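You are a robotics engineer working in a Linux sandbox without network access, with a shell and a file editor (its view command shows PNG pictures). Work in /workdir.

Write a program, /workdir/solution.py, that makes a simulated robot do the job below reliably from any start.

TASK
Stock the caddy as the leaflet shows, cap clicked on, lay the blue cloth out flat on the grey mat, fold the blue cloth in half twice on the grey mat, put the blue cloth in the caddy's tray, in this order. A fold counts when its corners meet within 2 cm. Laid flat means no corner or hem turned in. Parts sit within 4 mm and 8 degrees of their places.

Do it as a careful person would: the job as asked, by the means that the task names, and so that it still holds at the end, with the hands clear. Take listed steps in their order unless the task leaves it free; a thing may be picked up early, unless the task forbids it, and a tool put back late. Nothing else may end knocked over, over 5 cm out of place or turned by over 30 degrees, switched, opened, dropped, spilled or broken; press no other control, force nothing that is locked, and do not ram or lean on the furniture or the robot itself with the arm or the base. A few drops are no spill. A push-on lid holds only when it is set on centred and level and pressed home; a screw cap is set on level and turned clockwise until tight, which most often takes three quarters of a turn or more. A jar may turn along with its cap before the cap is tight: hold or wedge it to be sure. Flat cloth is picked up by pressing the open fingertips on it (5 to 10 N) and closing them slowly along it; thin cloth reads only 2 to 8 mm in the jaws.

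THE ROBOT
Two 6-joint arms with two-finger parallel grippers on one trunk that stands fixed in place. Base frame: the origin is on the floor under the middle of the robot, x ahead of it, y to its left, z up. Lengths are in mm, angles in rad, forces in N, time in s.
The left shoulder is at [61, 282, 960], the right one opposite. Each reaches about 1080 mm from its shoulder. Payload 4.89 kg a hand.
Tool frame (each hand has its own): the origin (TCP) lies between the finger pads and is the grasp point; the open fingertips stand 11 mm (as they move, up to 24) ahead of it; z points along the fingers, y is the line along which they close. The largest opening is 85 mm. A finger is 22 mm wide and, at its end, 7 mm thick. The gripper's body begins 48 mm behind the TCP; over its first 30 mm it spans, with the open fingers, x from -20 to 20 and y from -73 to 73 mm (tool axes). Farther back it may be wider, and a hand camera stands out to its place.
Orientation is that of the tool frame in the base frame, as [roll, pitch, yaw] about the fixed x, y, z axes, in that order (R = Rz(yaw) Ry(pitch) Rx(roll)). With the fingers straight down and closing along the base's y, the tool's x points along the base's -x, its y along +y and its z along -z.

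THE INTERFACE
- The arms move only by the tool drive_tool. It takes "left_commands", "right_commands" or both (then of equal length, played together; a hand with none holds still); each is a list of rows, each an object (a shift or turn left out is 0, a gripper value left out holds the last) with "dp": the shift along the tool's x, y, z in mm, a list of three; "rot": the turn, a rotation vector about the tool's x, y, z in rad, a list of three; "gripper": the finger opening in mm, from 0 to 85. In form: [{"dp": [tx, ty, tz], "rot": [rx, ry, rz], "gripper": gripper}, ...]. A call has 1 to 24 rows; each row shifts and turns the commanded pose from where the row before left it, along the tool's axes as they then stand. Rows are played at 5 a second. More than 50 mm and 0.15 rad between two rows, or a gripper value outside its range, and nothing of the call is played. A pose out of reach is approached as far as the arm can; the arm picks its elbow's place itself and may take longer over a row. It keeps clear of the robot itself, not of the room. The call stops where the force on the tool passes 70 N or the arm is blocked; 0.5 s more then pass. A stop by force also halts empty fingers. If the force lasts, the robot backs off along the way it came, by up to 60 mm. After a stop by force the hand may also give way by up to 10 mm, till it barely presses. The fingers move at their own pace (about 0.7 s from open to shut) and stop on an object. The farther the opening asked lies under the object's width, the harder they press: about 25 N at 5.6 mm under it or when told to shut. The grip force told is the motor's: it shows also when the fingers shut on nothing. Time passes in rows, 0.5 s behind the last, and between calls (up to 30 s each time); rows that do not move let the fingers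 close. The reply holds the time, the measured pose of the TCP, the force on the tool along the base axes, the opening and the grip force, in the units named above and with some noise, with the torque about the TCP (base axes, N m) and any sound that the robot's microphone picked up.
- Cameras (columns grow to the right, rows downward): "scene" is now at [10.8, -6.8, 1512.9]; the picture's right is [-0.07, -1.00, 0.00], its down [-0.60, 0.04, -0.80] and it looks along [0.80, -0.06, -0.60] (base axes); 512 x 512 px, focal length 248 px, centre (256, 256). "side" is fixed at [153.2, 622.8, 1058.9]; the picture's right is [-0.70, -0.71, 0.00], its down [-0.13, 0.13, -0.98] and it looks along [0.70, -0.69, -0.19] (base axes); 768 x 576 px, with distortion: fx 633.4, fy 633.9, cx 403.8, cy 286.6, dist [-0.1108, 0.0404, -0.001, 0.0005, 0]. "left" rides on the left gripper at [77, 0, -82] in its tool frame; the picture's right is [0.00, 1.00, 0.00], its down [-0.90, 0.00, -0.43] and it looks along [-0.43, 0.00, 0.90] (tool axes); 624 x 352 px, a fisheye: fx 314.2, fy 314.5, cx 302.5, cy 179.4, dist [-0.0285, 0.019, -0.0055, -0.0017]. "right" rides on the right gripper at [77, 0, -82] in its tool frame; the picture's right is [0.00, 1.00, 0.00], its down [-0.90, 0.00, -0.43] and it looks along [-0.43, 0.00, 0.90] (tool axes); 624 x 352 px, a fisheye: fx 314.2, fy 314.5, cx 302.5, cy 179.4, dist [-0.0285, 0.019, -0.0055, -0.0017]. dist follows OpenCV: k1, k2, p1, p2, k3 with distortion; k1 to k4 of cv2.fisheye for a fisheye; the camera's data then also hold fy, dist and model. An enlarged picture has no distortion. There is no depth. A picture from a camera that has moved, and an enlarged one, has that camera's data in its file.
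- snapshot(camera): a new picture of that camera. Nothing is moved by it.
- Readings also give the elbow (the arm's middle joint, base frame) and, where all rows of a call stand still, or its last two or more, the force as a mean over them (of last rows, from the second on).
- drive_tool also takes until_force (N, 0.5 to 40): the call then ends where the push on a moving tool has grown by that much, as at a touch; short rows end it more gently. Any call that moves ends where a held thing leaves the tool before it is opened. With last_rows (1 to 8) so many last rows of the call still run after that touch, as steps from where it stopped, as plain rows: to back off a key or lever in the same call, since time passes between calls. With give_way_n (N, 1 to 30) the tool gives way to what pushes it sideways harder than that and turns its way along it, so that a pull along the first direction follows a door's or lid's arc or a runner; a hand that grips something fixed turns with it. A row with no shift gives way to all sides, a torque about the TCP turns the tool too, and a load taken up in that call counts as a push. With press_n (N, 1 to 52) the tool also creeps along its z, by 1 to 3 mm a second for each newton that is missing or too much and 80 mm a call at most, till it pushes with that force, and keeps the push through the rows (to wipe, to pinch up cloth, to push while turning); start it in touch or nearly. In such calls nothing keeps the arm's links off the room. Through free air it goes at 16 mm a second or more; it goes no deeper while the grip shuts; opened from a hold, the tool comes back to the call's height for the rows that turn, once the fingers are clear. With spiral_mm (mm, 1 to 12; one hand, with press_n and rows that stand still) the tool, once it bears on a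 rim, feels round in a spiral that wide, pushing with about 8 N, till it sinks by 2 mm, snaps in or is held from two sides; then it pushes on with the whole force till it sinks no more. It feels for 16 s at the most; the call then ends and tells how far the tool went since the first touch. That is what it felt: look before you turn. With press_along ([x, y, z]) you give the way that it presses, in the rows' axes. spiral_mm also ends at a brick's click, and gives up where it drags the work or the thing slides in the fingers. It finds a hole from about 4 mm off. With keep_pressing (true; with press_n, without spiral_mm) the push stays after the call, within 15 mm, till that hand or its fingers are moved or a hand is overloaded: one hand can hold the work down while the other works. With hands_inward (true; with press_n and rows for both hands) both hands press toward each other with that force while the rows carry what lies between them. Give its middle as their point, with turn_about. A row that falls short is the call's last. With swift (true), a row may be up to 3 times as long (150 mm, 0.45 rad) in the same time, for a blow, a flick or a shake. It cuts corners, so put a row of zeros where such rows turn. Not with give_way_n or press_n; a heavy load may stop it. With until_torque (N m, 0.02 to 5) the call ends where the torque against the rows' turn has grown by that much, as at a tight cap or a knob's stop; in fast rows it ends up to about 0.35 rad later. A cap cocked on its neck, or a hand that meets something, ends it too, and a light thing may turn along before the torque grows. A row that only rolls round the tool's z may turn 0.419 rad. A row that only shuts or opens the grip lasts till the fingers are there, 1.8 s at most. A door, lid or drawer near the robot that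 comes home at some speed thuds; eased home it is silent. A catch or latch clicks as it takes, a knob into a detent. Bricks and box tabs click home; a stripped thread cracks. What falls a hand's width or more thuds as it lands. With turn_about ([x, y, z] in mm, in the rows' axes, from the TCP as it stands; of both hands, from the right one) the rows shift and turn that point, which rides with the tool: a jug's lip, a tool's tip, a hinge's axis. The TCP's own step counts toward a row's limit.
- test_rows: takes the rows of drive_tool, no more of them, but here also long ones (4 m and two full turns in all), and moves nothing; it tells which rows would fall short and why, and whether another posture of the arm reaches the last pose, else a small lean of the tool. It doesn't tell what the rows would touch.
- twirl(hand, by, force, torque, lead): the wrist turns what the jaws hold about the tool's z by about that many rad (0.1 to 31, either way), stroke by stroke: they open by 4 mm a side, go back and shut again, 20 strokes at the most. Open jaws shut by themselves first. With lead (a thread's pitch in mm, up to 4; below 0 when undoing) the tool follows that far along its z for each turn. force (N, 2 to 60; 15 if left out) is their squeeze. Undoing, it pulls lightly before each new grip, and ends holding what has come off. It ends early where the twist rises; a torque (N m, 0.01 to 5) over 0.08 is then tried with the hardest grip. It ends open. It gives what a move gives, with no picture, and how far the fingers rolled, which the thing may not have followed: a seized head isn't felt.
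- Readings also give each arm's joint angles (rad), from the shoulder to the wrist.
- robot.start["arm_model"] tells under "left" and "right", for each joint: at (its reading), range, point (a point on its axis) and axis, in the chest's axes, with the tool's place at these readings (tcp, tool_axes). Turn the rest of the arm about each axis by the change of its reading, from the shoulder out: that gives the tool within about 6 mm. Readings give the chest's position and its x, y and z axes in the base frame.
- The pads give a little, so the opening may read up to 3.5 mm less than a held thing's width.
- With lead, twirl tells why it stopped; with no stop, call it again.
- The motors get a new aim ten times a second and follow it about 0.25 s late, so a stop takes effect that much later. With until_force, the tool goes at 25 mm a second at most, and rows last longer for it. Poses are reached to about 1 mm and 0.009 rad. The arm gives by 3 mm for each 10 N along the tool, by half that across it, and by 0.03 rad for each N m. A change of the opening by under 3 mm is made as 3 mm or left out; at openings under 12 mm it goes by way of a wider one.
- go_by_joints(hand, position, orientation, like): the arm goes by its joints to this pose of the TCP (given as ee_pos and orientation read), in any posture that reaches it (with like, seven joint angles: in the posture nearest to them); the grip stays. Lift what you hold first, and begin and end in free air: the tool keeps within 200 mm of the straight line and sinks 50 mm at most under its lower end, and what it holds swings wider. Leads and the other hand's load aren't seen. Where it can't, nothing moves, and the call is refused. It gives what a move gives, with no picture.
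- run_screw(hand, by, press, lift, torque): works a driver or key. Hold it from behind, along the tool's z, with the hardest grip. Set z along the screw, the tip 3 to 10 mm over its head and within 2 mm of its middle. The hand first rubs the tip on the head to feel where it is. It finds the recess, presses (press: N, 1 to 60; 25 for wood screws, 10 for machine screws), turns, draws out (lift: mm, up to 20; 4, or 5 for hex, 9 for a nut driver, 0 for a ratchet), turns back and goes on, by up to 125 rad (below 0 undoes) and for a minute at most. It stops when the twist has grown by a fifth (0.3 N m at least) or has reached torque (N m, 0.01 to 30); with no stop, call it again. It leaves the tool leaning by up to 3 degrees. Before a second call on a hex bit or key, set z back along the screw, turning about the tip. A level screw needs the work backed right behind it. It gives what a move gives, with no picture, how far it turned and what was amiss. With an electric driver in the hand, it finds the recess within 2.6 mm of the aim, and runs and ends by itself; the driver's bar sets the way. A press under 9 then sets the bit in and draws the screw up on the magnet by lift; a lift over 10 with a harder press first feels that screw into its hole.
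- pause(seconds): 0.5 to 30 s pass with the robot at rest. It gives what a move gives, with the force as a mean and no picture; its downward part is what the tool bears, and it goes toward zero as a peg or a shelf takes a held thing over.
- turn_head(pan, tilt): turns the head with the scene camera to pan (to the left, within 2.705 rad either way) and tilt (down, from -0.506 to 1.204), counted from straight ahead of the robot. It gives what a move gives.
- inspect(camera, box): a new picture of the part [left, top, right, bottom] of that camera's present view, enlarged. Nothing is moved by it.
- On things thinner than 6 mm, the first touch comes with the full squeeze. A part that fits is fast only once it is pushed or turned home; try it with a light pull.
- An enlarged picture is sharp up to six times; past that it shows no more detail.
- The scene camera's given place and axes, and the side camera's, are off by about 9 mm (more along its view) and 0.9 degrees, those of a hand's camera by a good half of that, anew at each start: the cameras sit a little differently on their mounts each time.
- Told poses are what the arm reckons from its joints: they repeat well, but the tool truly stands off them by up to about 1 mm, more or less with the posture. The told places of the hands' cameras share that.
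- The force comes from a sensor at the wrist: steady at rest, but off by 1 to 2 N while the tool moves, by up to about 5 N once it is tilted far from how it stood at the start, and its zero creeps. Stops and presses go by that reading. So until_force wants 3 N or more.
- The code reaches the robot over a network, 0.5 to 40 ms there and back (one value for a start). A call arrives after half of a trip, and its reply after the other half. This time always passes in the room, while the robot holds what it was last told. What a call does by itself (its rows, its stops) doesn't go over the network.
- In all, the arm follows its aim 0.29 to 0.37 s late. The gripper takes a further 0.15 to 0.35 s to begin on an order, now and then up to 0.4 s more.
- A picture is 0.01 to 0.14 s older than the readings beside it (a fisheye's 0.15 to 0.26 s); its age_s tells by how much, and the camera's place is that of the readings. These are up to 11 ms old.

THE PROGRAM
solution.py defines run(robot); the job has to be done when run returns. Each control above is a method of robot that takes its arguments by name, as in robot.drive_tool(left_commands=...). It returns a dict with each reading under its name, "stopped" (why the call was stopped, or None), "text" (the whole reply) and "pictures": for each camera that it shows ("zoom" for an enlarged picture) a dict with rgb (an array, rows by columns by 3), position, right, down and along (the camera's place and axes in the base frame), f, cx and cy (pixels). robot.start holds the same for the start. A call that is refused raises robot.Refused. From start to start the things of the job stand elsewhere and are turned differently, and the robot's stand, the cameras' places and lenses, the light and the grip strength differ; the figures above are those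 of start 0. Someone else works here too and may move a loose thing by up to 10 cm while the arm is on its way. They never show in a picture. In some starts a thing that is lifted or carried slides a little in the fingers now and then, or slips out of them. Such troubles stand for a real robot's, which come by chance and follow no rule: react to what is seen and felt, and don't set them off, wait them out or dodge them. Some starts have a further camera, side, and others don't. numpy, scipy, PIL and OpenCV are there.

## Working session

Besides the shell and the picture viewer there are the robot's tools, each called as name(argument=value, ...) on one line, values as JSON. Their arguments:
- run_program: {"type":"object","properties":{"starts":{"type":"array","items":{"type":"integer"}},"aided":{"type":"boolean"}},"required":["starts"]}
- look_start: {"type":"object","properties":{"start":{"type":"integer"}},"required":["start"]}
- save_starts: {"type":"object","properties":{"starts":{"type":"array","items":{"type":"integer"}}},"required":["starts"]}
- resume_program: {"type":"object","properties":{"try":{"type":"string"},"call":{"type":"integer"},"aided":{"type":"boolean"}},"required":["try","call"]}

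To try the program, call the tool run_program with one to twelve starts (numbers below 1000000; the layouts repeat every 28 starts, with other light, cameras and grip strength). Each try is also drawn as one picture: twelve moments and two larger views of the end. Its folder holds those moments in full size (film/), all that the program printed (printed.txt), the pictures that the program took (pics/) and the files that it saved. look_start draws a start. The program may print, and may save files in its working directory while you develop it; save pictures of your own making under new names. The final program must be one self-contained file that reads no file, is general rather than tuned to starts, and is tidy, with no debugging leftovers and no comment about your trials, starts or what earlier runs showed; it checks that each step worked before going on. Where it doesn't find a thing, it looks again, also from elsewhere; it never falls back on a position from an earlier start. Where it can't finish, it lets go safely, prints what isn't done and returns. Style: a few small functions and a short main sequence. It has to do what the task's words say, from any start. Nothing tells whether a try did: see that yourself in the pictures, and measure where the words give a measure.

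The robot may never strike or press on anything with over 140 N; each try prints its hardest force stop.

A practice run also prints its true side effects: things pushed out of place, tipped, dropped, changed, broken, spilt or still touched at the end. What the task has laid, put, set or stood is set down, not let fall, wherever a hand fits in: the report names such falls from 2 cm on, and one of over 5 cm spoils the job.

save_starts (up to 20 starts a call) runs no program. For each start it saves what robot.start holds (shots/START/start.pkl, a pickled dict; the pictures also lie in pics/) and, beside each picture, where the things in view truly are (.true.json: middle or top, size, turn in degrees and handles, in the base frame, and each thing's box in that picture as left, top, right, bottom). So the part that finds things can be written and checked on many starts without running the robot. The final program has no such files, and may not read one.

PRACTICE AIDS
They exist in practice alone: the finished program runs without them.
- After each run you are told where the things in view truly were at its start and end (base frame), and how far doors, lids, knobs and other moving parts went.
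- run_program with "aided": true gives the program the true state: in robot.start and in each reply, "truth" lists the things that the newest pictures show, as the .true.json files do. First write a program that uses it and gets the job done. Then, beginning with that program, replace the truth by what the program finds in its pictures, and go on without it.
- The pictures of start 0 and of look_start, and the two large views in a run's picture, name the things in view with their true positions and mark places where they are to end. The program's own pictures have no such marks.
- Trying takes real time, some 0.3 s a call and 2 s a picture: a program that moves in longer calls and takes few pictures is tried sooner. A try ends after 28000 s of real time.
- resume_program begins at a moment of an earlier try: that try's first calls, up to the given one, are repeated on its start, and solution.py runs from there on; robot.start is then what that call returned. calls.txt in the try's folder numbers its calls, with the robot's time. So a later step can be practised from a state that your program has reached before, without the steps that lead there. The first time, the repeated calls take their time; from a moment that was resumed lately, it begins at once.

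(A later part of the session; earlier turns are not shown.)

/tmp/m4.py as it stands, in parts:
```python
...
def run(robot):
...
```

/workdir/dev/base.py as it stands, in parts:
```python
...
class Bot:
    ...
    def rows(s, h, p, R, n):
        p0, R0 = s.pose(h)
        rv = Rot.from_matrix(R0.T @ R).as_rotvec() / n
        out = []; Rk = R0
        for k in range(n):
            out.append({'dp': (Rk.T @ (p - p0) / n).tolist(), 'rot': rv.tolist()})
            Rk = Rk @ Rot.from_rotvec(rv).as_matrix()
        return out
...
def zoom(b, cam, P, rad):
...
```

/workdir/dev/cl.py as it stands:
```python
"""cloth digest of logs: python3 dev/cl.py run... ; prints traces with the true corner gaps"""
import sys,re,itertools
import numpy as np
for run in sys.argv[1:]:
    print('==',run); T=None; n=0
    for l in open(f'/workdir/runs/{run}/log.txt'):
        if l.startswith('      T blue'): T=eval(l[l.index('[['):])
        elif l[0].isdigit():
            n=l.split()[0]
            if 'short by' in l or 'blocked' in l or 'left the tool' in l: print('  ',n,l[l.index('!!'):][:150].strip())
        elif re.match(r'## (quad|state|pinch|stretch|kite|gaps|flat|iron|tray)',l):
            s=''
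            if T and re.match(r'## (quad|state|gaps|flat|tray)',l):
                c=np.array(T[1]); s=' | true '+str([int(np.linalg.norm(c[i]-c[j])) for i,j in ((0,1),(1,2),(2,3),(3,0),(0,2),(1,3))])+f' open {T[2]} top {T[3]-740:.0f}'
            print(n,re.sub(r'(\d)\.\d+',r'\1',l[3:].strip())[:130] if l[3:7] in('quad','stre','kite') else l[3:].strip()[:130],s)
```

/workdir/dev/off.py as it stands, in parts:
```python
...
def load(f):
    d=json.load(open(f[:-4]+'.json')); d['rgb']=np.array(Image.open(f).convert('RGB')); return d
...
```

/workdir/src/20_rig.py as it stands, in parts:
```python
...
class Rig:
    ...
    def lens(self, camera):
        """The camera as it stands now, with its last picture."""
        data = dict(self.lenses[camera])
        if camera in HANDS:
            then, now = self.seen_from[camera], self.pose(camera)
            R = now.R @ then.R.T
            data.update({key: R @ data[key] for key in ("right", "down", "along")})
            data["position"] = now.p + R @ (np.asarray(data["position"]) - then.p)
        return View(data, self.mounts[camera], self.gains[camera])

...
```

View /tmp/a.png

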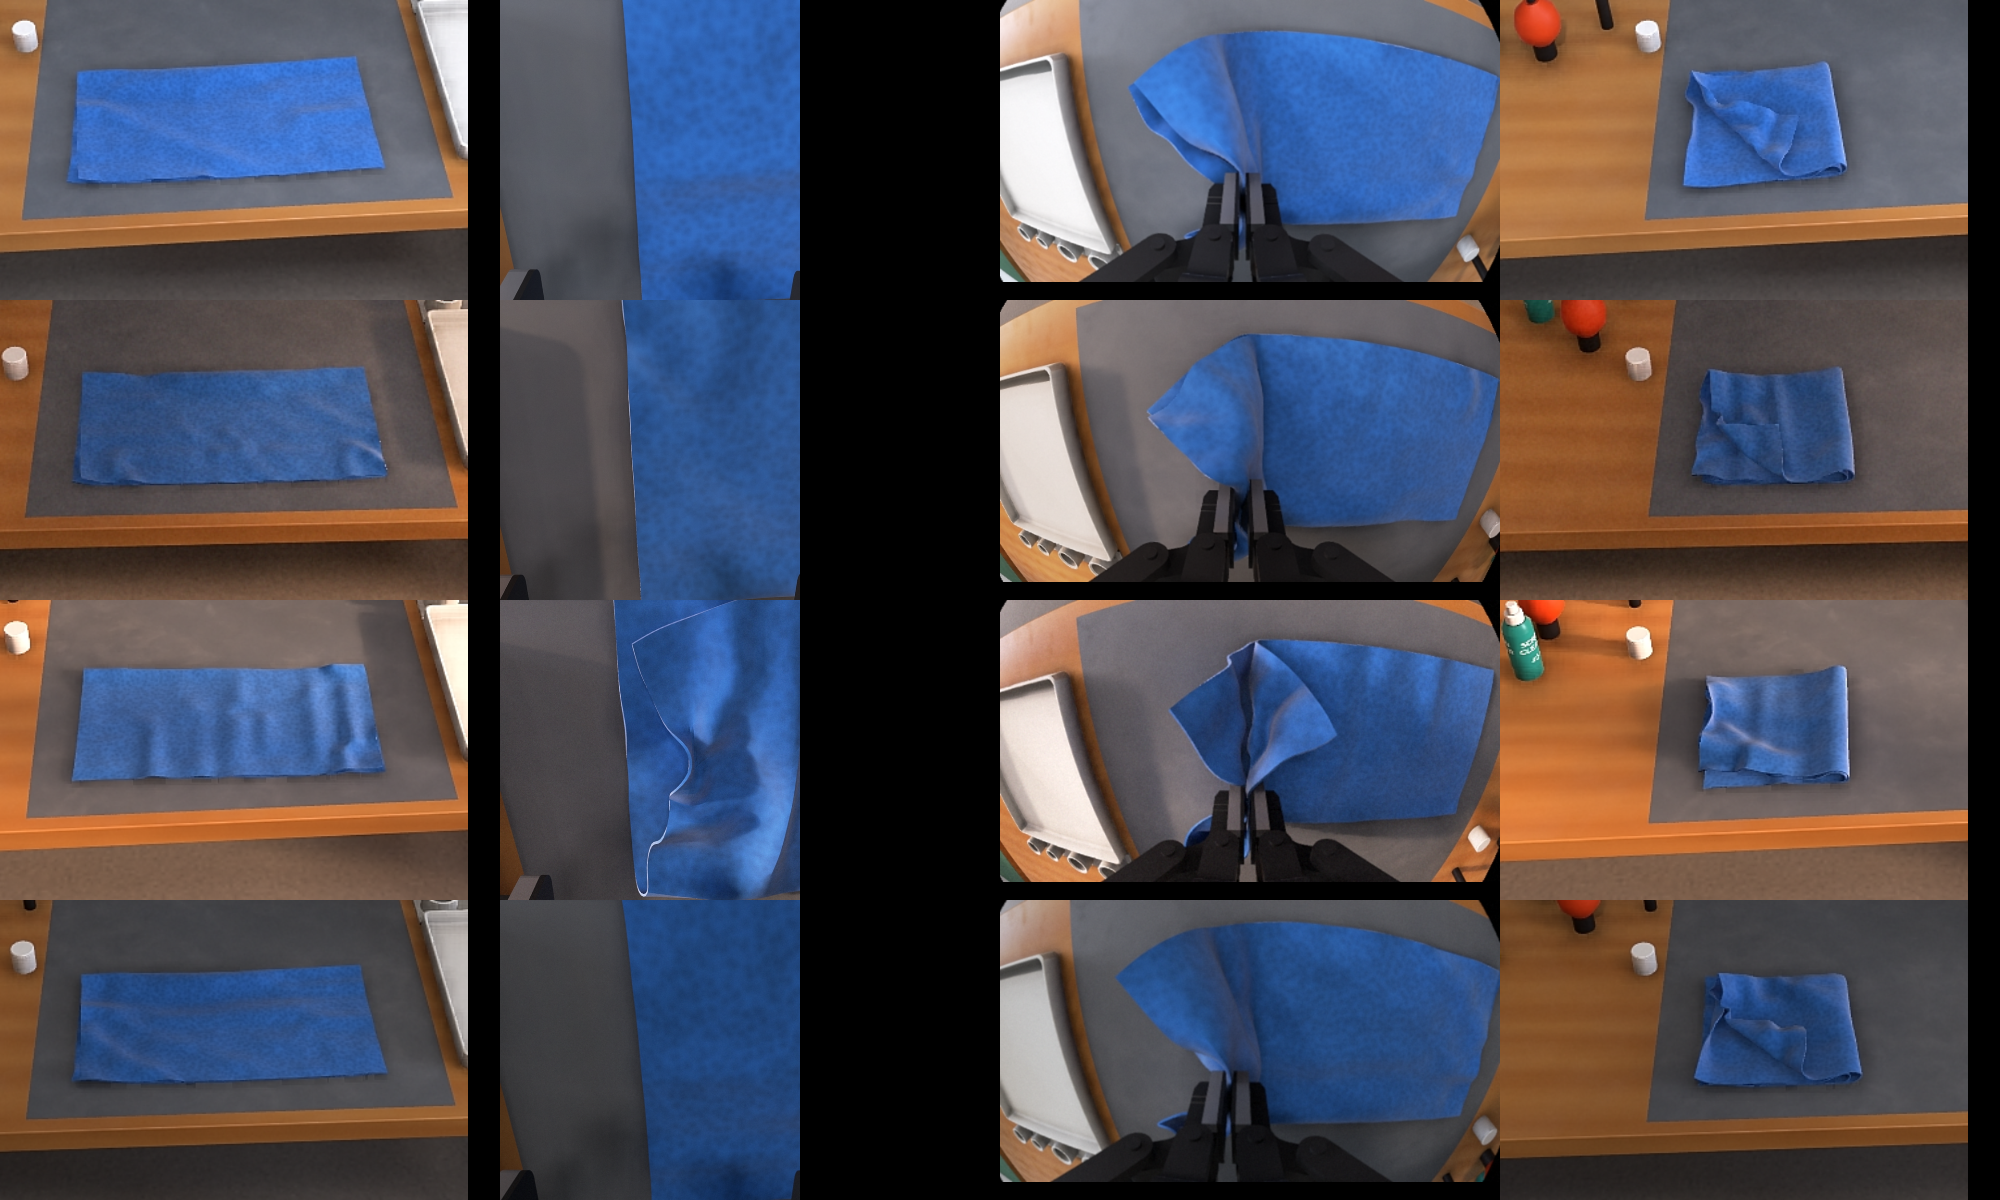

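```bash
cd /workdir && cat > dev/st.py <<'EOF'
"""python3 dev/st.py N run... : the first N head views of the cloth after the heap, per run"""
import cv2,glob,json,sys,re,numpy as np
N=int(sys.argv[1]); rows=[]; W,H=(400,270) if N>3 else (560,380)
for r in sys.argv[2:]:
    fs=[f for f in sorted(glob.glob(f'/workdir/runs/{r}/pics/*zoom.png')) if json.load(open(f[:-4]+'.json'))['position'][2]>1400][2:]
    ims=[]
    for f in fs[:N]:
        im=cv2.imread(f); h,w=im.shape[:2]; b=(im[...,0].astype(int)-im[...,2]>50); b=cv2.morphologyEx(b.astype(np.uint8),cv2.MORPH_OPEN,np.ones((9,9)))
        n,lab,st,_=cv2.connectedComponentsWithStats(b); x,y,ww,hh,_=st[1+np.argmax(st[1:,4])]
        im=im[max(0,y-15):y+hh+15,max(0,x-15):x+ww+15]; s=min(W/im.shape[1],H/im.shape[0]); im=cv2.resize(im,None,fx=s,fy=s,interpolation=cv2.INTER_AREA)
        c=np.zeros((H,W,3),np.uint8); c[:im.shape[0],:im.shape[1]]=im[:H,:W]; cv2.putText(c,r[4:]+' '+f.split('/')[-1][:3],(5,15),0,0.5,(0,255,255),1); ims.append(c)
    rows+=ims+[np.zeros((H,W,3),np.uint8)]*(N-len(ims))
C=4 if N!=3 and N!=5 else N
while len(rows)%C: rows.append(rows[0]*0)
cv2.imwrite('/tmp/a.png',np.vstack([np.hstack(rows[i:i+C]) for i in range(0,len(rows),C)]))
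EOF
python3 dev/st.py 4 047_start{1,8,10,12,15,17,21,23}; python3 dev/cl.py 047_start{1,8,10,15,21,23} 2>&1 | grep -vE "state 0.2|out of reach|variant" | cut -c1-150 | awk '/give up \[\]/{g++; next} {print}' | uniq -f3 -w12 | head -120
```

```text
== 047_start1
55 pinch {'left': (2.1, 11.7), 'right': (2.1, 24.7)} 
58 stretch 98 267 
67 state 0.592 [226.6  286.02 148.82 287.5 ] [ 8.57 10.27 13.92 13.59]  | true [219, 253, 190, 194, 359, 222] open 0.59 top 26
77 pinch {'right': (6.3, 2.3), 'left': (6.0, 2.4)} 
   78 !! stopped in row 4 (left hand): the held thing left the tool; the commanded pose is now the measured one |  {'stopped in row 4 (left hand)': 't
78 pinch give up ['right'] 
90 state 0.517 [360.12 168.85 206.71 211.75] [43.06 23.96 12.05 30.09]  | true [147, 175, 146, 168, 38, 315] open 0.49 top 30
100 pinch {'left': (2.4, 22.1), 'right': (2.1, 6.7)} 
103 stretch 96 267 
112 state 0.470 [168.93 347.01 219.56 163.12] [17.26 16.53 33.73 18.87]  | true [236, 205, 85, 36, 59, 272] open 0.47 top 35
122 pinch {'right': (2.1, 25.1), 'left': (2.1, 24.5)} 
125 stretch 267 267 
134 state 0.639 [279.97 306.33 153.14 232.67] [ 3.96 18.49 26.81 36.35]  | true [282, 278, 44, 222, 183, 311] open 0.59 top 26
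144 pinch {'left': (2.4, 24.9), 'right': (1.2, 20.6)} 
150 pinch {'right': (2.7, 4.2)} 
153 stretch 94 267 
162 state 0.557 [153.88 261.85 226.27 268.84] [22.7  14.28 10.9  41.07]  | true [154, 241, 156, 222, 246, 308] open 0.56 top 42
172 pinch {'right': (8.4, 21.3), 'left': (2.1, 8.4)} 
176 stretch 225 267 
185 state 0.922 [276.06 282.49 278.59 298.79] [ 4.71 18.44 10.26  5.21]  | true [287, 253, 275, 296, 406, 379] open 0.9 top 23
== 047_start8
55 pinch {'left': (1.1, 44.7), 'right': (1.5, 44.4)} 
57 pinch give up ['right'] 
   58 !! stopped in row 4 (left hand): the held thing left the tool; the commanded pose is now the measured one |  {'stopped in row 4 (left hand)': 't
69 state 0.318 [310.36 235.94  96.06 138.49] [70.37 13.17 30.09 36.94]  | true [212, 250, 273, 217, 313, 26] open 0.33 top 28
79 pinch {'left': (2.4, 44.9), 'right': (2.9, 44.4)} 
82 stretch 94 267 
91 state 0.370 [369.37 142.14 201.64 144.19] [ 6.08 21.26 14.51 13.75]  | true [217, 177, 173, 221, 384, 17] open 0.37 top 22
101 pinch {'left': (2.4, 44.5), 'right': (2.4, 44.7)} 
104 stretch 91 267 
113 state 0.345 [121.56 363.01 152.4  196.94] [22.5  29.05  5.1  11.56]  | true [195, 194, 219, 190, 375, 35] open 0.36 top 23
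122 pinch {'left': (2.9, 44.4), 'right': (3.3, 44.6)} 
125 stretch 76 267 
134 state 0.322 [120.3  330.13 143.54 186.96] [12.34 54.2   6.   11.35]  | true [166, 197, 217, 171, 336, 31] open 0.34 top 33
144 pinch {'left': (4.0, 44.4), 'right': (2.4, 42.8)} 
147 stretch 88 267 
156 state 0.328 [127.05 312.54 148.95 189.82] [20.52 64.69  2.55  4.09]  | true [151, 213, 239, 174, 307, 40] open 0.34 top 31
165 pinch {'right': (0.0, 26.0), 'left': (2.4, 44.4)} 
171 pinch {'right': (1.5, 44.8)} 
174 stretch 266 267 
183 state 0.444 [112.97 208.75 328.05 208.35] [35.47 35.52 29.35 24.35]  | true [283, 274, 259, 248, 345, 43] open 0.44 top 26
193 pinch {'left': (8.8, 39.6), 'right': (2.4, 44.7)} 
196 stretch 98 267 
== 047_start10
54 pinch {'left': (2.4, 27.7), 'right': (1.5, 28.1)} 
57 stretch 178 267 
66 state 0.924 [293.18 276.59 283.32 293.65] [ 1.97 10.63 11.31 43.65]  | true [287, 275, 236, 254, 412, 324] open 0.91 top 14
76 pinch {'right': (2.4, 27.9), 'left': (2.0, 27.8)} 
80 stretch 244 267 
89 state 0.968 [297.26 298.27 290.03 277.12] [13.11  2.32  4.02  4.63]  | true [293, 291, 266, 285, 411, 391] open 0.96 top 15
99 pinch {'right': (2.4, 27.3), 'left': (2.8, 27.9)} 
102 stretch 260 267 
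111 state 0.944 [292.25 290.64 268.52 296.6 ] [ 2.4   3.08  2.35 12.78]  | true [290, 296, 256, 287, 403, 394] open 0.94 top 17
121 state 0.944 [291.94 290.51 268.54 296.9 ] [ 2.16  2.76  2.47 13.05]  | true [290, 296, 256, 287, 403, 394] open 0.94 top 17
131 state 0.943 [292.02 290.58 268.56 296.7 ] [ 1.55  3.03  2.28 12.99]  | true [290, 296, 256, 287, 403, 394] open 0.94 top 17
141 state 0.943 [291.88 290.43 268.55 296.83] [ 2.11  2.87  2.71 13.18]  | true [290, 296, 256, 287, 403, 394] open 0.94 top 17
== 047_start15
55 pinch {'left': (1.6, 27.3), 'right': (1.6, 28.0)} 
58 stretch 179 267 
67 state 0.904 [301.93 280.23 250.76 302.38] [13.81  8.46 12.09 28.14]  | true [284, 277, 192, 258, 412, 281] open 0.89 top 14
77 pinch {'right': (2.4, 27.6), 'left': (2.4, 28.2)} 
81 stretch 257 267 
90 state 0.979 [296.25 290.88 284.22 296.13] [1.42 5.12 8.18 4.95]  | true [294, 289, 284, 293, 413, 407] open 0.96 top 13
100 pinch {'right': (2.8, 28.1), 'left': (2.4, 27.5)} 
104 stretch 263 267 
113 state 0.965 [295.44 280.81 291.07 292.45] [1.89 5.33 7.27 7.75]  | true [294, 259, 288, 291, 395, 404] open 0.95 top 17
123 pinch {'right': (2.0, 27.9), 'left': (2.0, 28.2)} 
127 stretch 247 267 
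136 state 0.942 [298.43 285.78 266.8  296.54] [2.19 5.72 6.11 5.14]  | true [297, 284, 230, 296, 372, 408] open 0.92 top 20
146 state 0.941 [298.6  285.9  266.7  296.46] [1.58 6.12 6.06 5.45]  | true [297, 284, 230, 296, 372, 408] open 0.92 top 20
156 state 0.941 [298.47 285.74 266.52 296.45] [1.57 6.12 6.19 5.55]  | true [297, 284, 230, 296, 372, 408] open 0.92 top 20
== 047_start21
55 pinch {'left': (1.7, 35.0), 'right': (1.7, 34.9)} 
58 stretch 182 267 
67 state 0.963 [289.2  295.06 283.49 295.92] [ 2.34 10.45  8.    7.17]  | true [283, 275, 281, 291, 410, 389] open 0.94 top 14
77 pinch {'right': (1.7, 34.6), 'left': (1.9, 34.4)} 
81 stretch 263 267 
90 state 0.981 [293.75 287.33 293.88 297.31] [ 7.38  7.87 14.05  6.98]  | true [291, 288, 277, 282, 415, 389] open 0.97 top 14
100 state 0.854 [314.46 287.02 205.18 312.25] [24.36  8.39 13.95 42.25]  | true [291, 288, 277, 282, 415, 389] open 0.97 top 14
110 state 0.981 [293.87 288.04 293.83 297.18] [ 7.74  7.97 14.16  7.02]  | true [291, 288, 277, 282, 415, 389] open 0.97 top 14
120 state 0.857 [311.2  287.16 216.8  307.81] [21.39  7.64 14.04 45.22]  | true [291, 288, 277, 282, 415, 389] open 0.97 top 14
130 state 0.981 [293.7  287.95 293.97 297.09] [ 7.45  7.73 14.33  6.6 ]  | true [291, 288, 277, 282, 415, 389] open 0.97 top 14
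== 047_start23
53 pinch {'left': (2.3, 45.3), 'right': (1.9, 44.7)} 
56 stretch 99 267 
65 state 0.653 [224.52 278.03 179.26 303.26] [29.94 13.14 10.79 14.72]  | true [181, 281, 191, 238, 354, 278] open 0.65 top 29
75 pinch {'right': (1.9, 44.1), 'left': (2.7, 44.5)} 
79 stretch 247 267 
88 state 0.948 [301.74 287.02 266.77 295.67] [1.85 4.72 6.38 4.99]  | true [296, 291, 263, 294, 406, 402] open 0.94 top 16
   89 !! stopped in row 16 (left hand): the arm was blocked (arm near the other arm); the commanded pose is now the mea |  {'stops so far': 1, 'stoppe
98 state 0.878 [315.88 301.42 229.42 283.35] [23.03  1.92  4.35 43.5 ]  | true [296, 291, 263, 294, 406, 402] open 0.94 top 16
108 pinch {'right': (1.9, 44.8), 'left': (7.6, 39.5)} 
111 stretch 189 267 
120 state 0.929 [296.25 272.66 289.14 280.87] [ 6.54  1.58  8.65 12.78]  | true [262, 265, 284, 293, 389, 391] open 0.92 top 24
130 state 0.930 [296.16 272.77 289.42 280.74] [ 6.39  1.6   8.21 12.96]  | true [262, 265, 284, 293, 389, 391] open 0.92 top 24
140 state 0.930 [296.22 272.78 289.27 280.74] [ 6.49  1.49  8.32 12.96]  | true [262, 265, 284, 293, 389, 391] open 0.92 top 24
```

View /tmp/a.png

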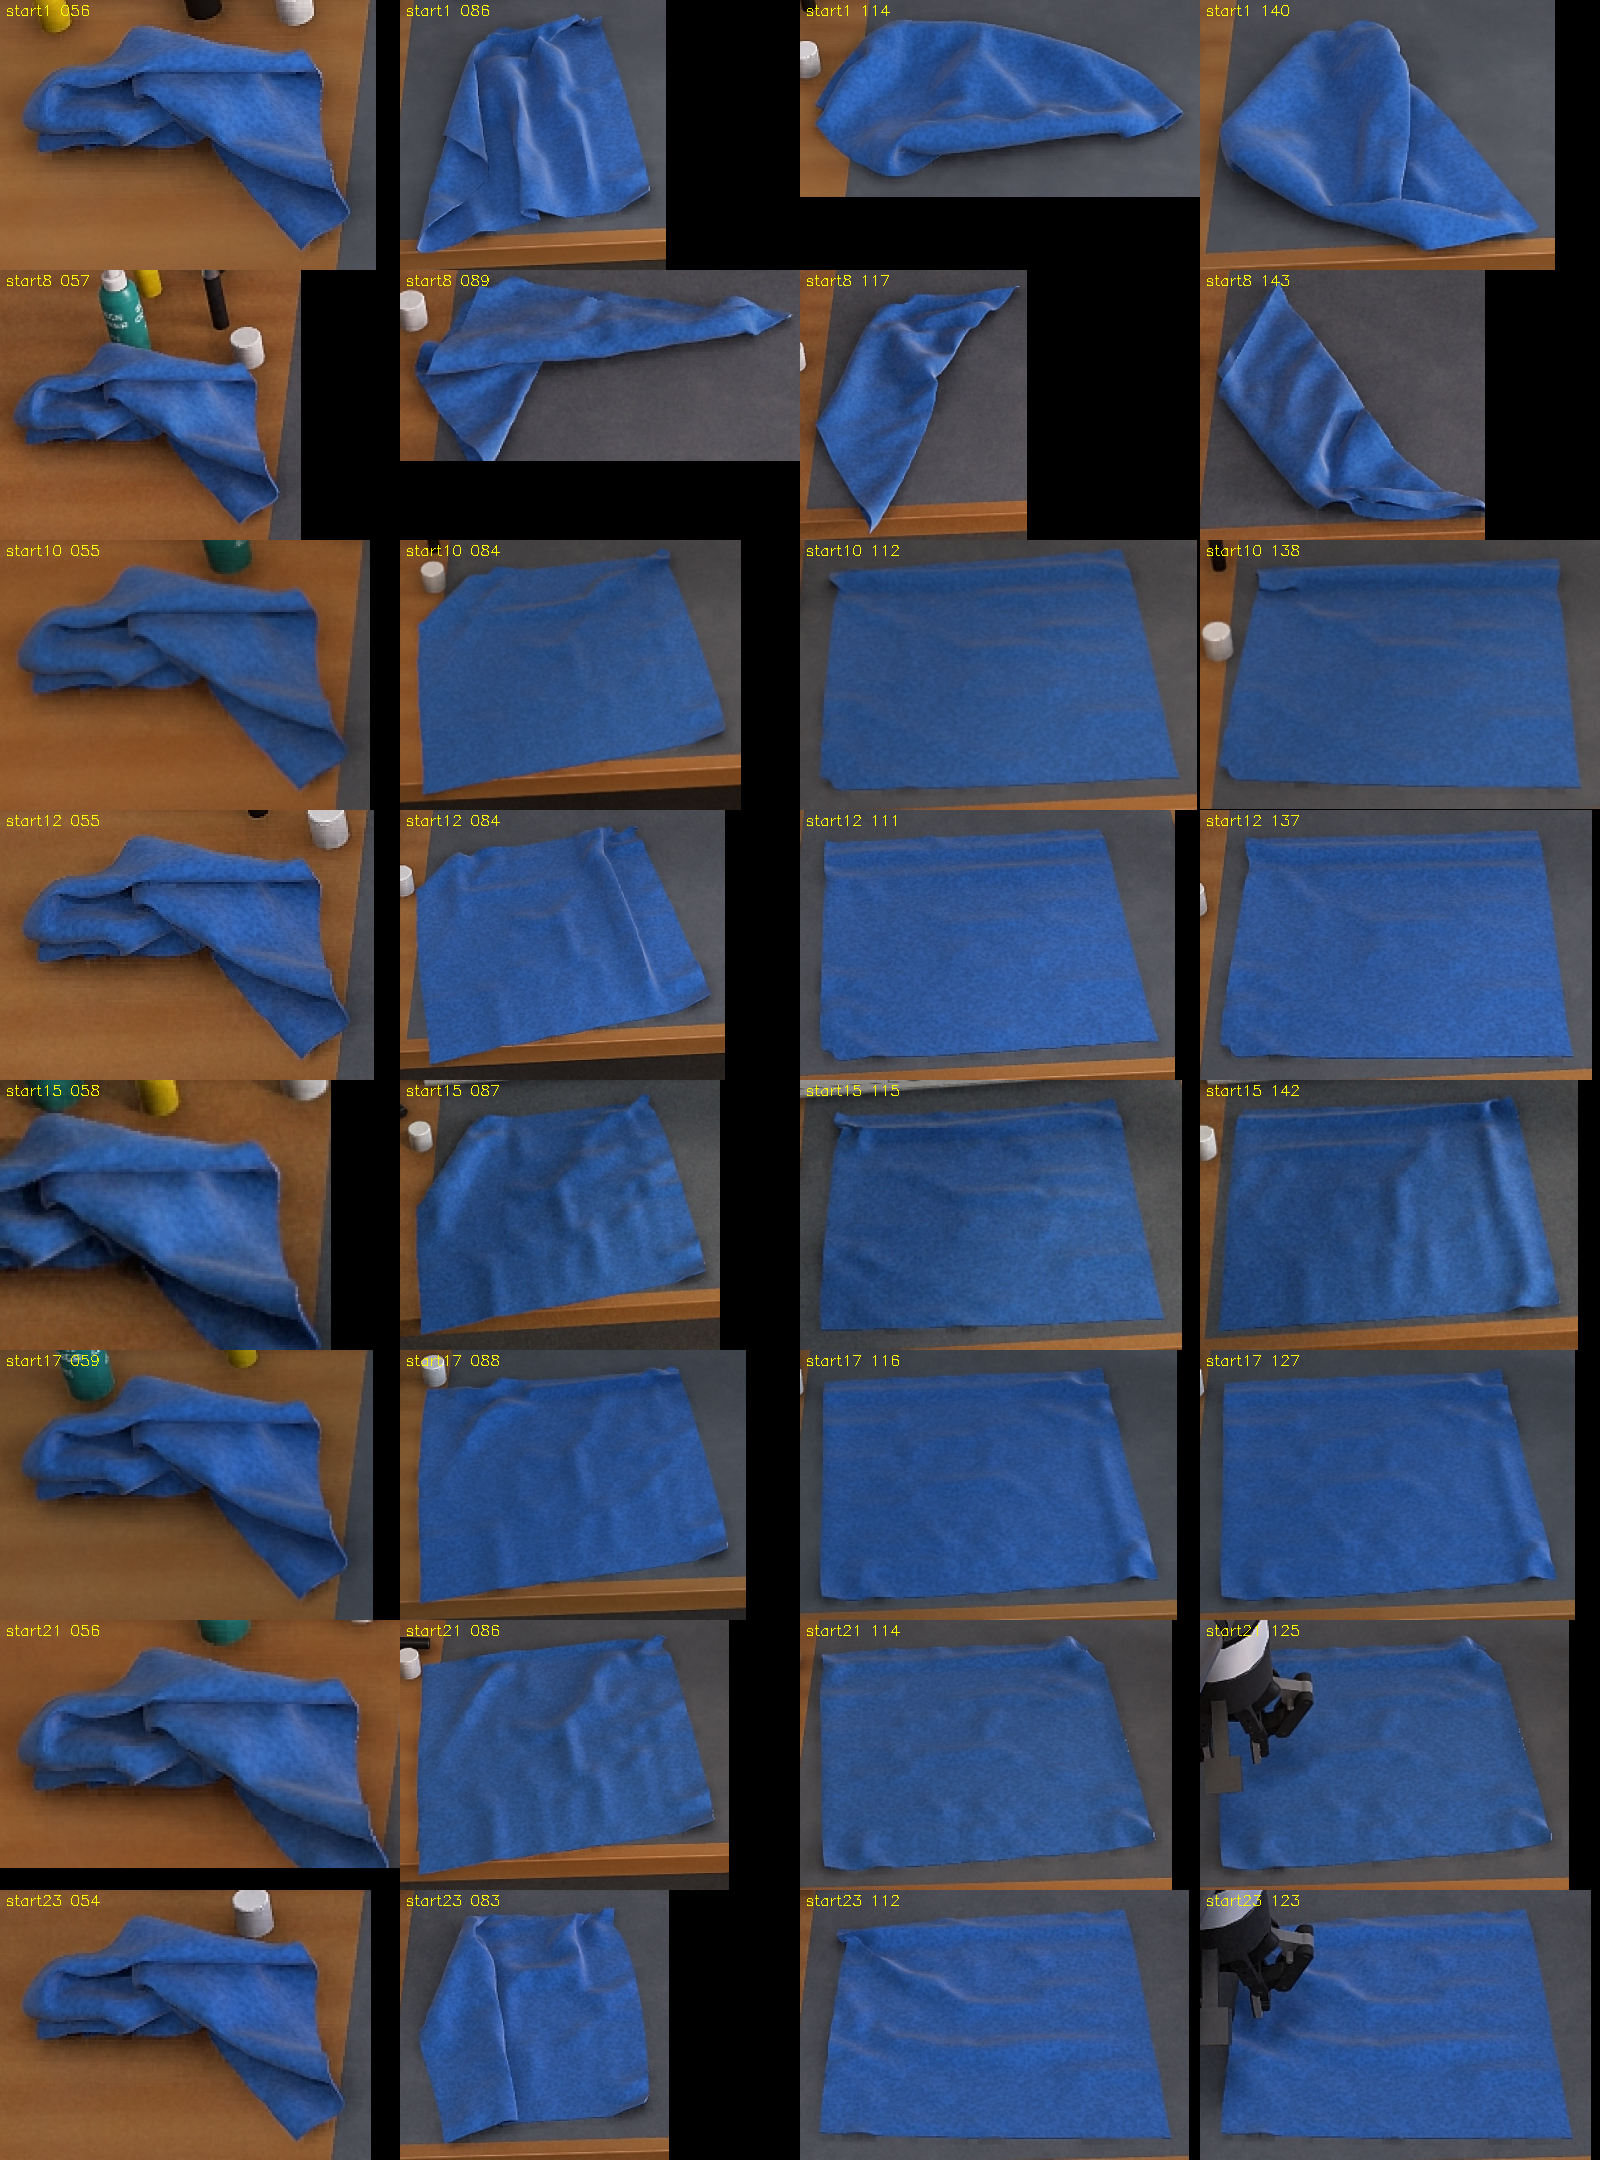

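```bash
cd /workdir && cat > dev/hv.py <<'EOF'
"""python3 dev/hv.py FIRST N run... : hand-camera zooms"""
import cv2,glob,json,sys,numpy as np
A,N=int(sys.argv[1]),int(sys.argv[2]); rows=[]; W=H=300
for r in sys.argv[3:]:
    fs=[f for f in sorted(glob.glob(f'/workdir/runs/{r}/pics/*zoom.png')) if json.load(open(f[:-4]+'.json'))['position'][2]<1400]
    ims=[]
    for f in fs[A:A+N]:
        im=cv2.imread(f); s=min(W/im.shape[1],H/im.shape[0]); im=cv2.resize(im,None,fx=s,fy=s,interpolation=cv2.INTER_AREA)
        im=(255*(im/255.)**0.7).astype(np.uint8)
        c=np.zeros((H,W,3),np.uint8); c[:im.shape[0],:im.shape[1]]=im[:H,:W]; cv2.putText(c,r[9:]+' '+f.split('/')[-1][:3]+' '+str(np.round(json.load(open(f[:-4]+'.json'))['position'][:2])),(5,15),0,0.5,(0,255,255),1); ims.append(c)
    rows+=ims+[np.zeros((H,W,3),np.uint8)]*(N-len(ims))
C=6
while len(rows)%C: rows.append(rows[0]*0)
cv2.imwrite('/tmp/a.png',np.vstack([np.hstack(rows[i:i+C]) for i in range(0,len(rows),C)]))
EOF
python3 dev/hv.py 2 6 047_start{10,12,15,13,16}; grep -vE "^      T" runs/047_start10/log.txt | awk '$1>=72 && $1<=88' | cut -c1-190
```

```text
72 142.5 drive right=3 left=3 l[894.2, -81.3, 811.9] F[0.2, 0.0, -0.2] w30.0 g0.1 r[663.1, -106.5, 811.6] F[-0.7, 0.7, 1.5] w30.0 g0.1
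73 143.9 drive right=4 left=4 l[894.1, -81.3, 772.5] F[0.0, -0.3, -0.2] w30.0 g0.0 r[662.0, -106.0, 772.6] F[-0.5, 0.5, 1.3] w30.0 g0.0
74 146.3 drive right=9 left=9 press_n=7 l[899.4, -81.0, 767.2] F[-1.8, -1.2, 6.6] w30.4 g1.1 r[663.9, -105.0, 767.5] F[-2.5, 0.3, 7.3] w30.0 g0.4
75 149.3 drive right=6 left=6 press_n=7 l[900.1, -81.6, 767.5] F[-0.1, -1.6, 6.8] w2.0 g28.3 r[664.5, -105.2, 768.2] F[-1.6, 0.3, 9.0] w2.4 g27.8
76 151.2 drive right=6 left=6 press_n=2 l[898.9, -80.9, 767.9] F[0.4, -0.4, 3.4] w2.0 g27.8 r[663.2, -105.6, 768.4] F[-0.3, 0.6, 1.8] w2.4 g27.9
77 153.6 drive left=9 right=9 l[900.7, -73.9, 940.8] F[-0.4, -0.1, -1.2] w2.0 g28.0 r[663.0, -105.3, 937.7] F[-0.4, 0.6, 0.6] w2.4 g27.7
78 159.1 drive right=24 left=24 l[567.5, 94.7, 1060.1] F[0.5, 0.3, 0.3] w2.0 g28.0 r[538.0, -140.2, 1061.0] F[0.0, 0.6, -0.2] w2.4 g27.9
79 160.1 drive right=2 left=2 l[532.4, 104.4, 1059.9] F[0.3, -0.8, 0.2] w2.0 g27.9 r[530.8, -135.9, 1061.0] F[0.3, 1.4, 0.2] w2.4 g27.8
80 161.4 drive left=8 right=8 until_force=3 l[531.6, 107.0, 1060.2] F[-0.1, -2.4, -0.2] w2.0 g28.2 r[530.4, -137.6, 1061.6] F[-0.2, 3.1, 0.3] w2.4 g28.0 !! stopped in row 4 (right hand): the
81 166.9 drive right=24 left=24 l[858.4, 105.7, 800.7] F[-0.8, -2.4, 0.4] w2.4 g27.9 r[857.8, -138.5, 800.0] F[0.0, 2.7, 0.5] w2.4 g27.7
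82 168.3 drive right=4 left=4 l[875.5, 106.3, 770.7] F[0.9, -2.9, 3.2] w2.4 g28.4 r[874.1, -138.6, 769.5] F[0.8, 3.2, 3.5] w2.4 g27.7
83 170.4 drive left=7 right=7 press_n=5 l[874.9, 106.3, 770.0] F[0.8, -3.1, 5.0] w2.4 g27.5 r[873.9, -138.8, 769.0] F[1.0, 3.6, 4.3] w2.4 g28.4
84 173.2 drive left=11 right=11 press_n=5 l[911.9, 106.1, 765.2] F[-2.0, 0.0, 5.3] w34.9 g0.6 r[910.9, -139.4, 765.4] F[-1.8, 0.9, 4.5] w34.4 g0.1
85 174.6 drive left=4 right=4 l[911.2, 106.5, 808.4] F[0.3, 0.4, -0.1] w34.4 g0.1 r[911.7, -139.6, 807.9] F[0.1, 0.9, 0.2] w34.0 g0.0
86 175.8 drive left=3 right=3 l[909.7, 106.9, 892.6] F[-0.2, 0.0, -0.5] w34.4 g0.1 r[910.1, -139.4, 891.9] F[0.1, 0.6, 0.1] w34.0 g0.0
87 179.2 drive left=14 l[599.3, 480.7, 1098.7] F[-0.3, -0.2, 0.2] w34.4 g0.2
88 182.9 drive right=15 r[599.0, -479.3, 1099.6] F[0.1, 0.8, 0.1] w34.0 g0.1
```

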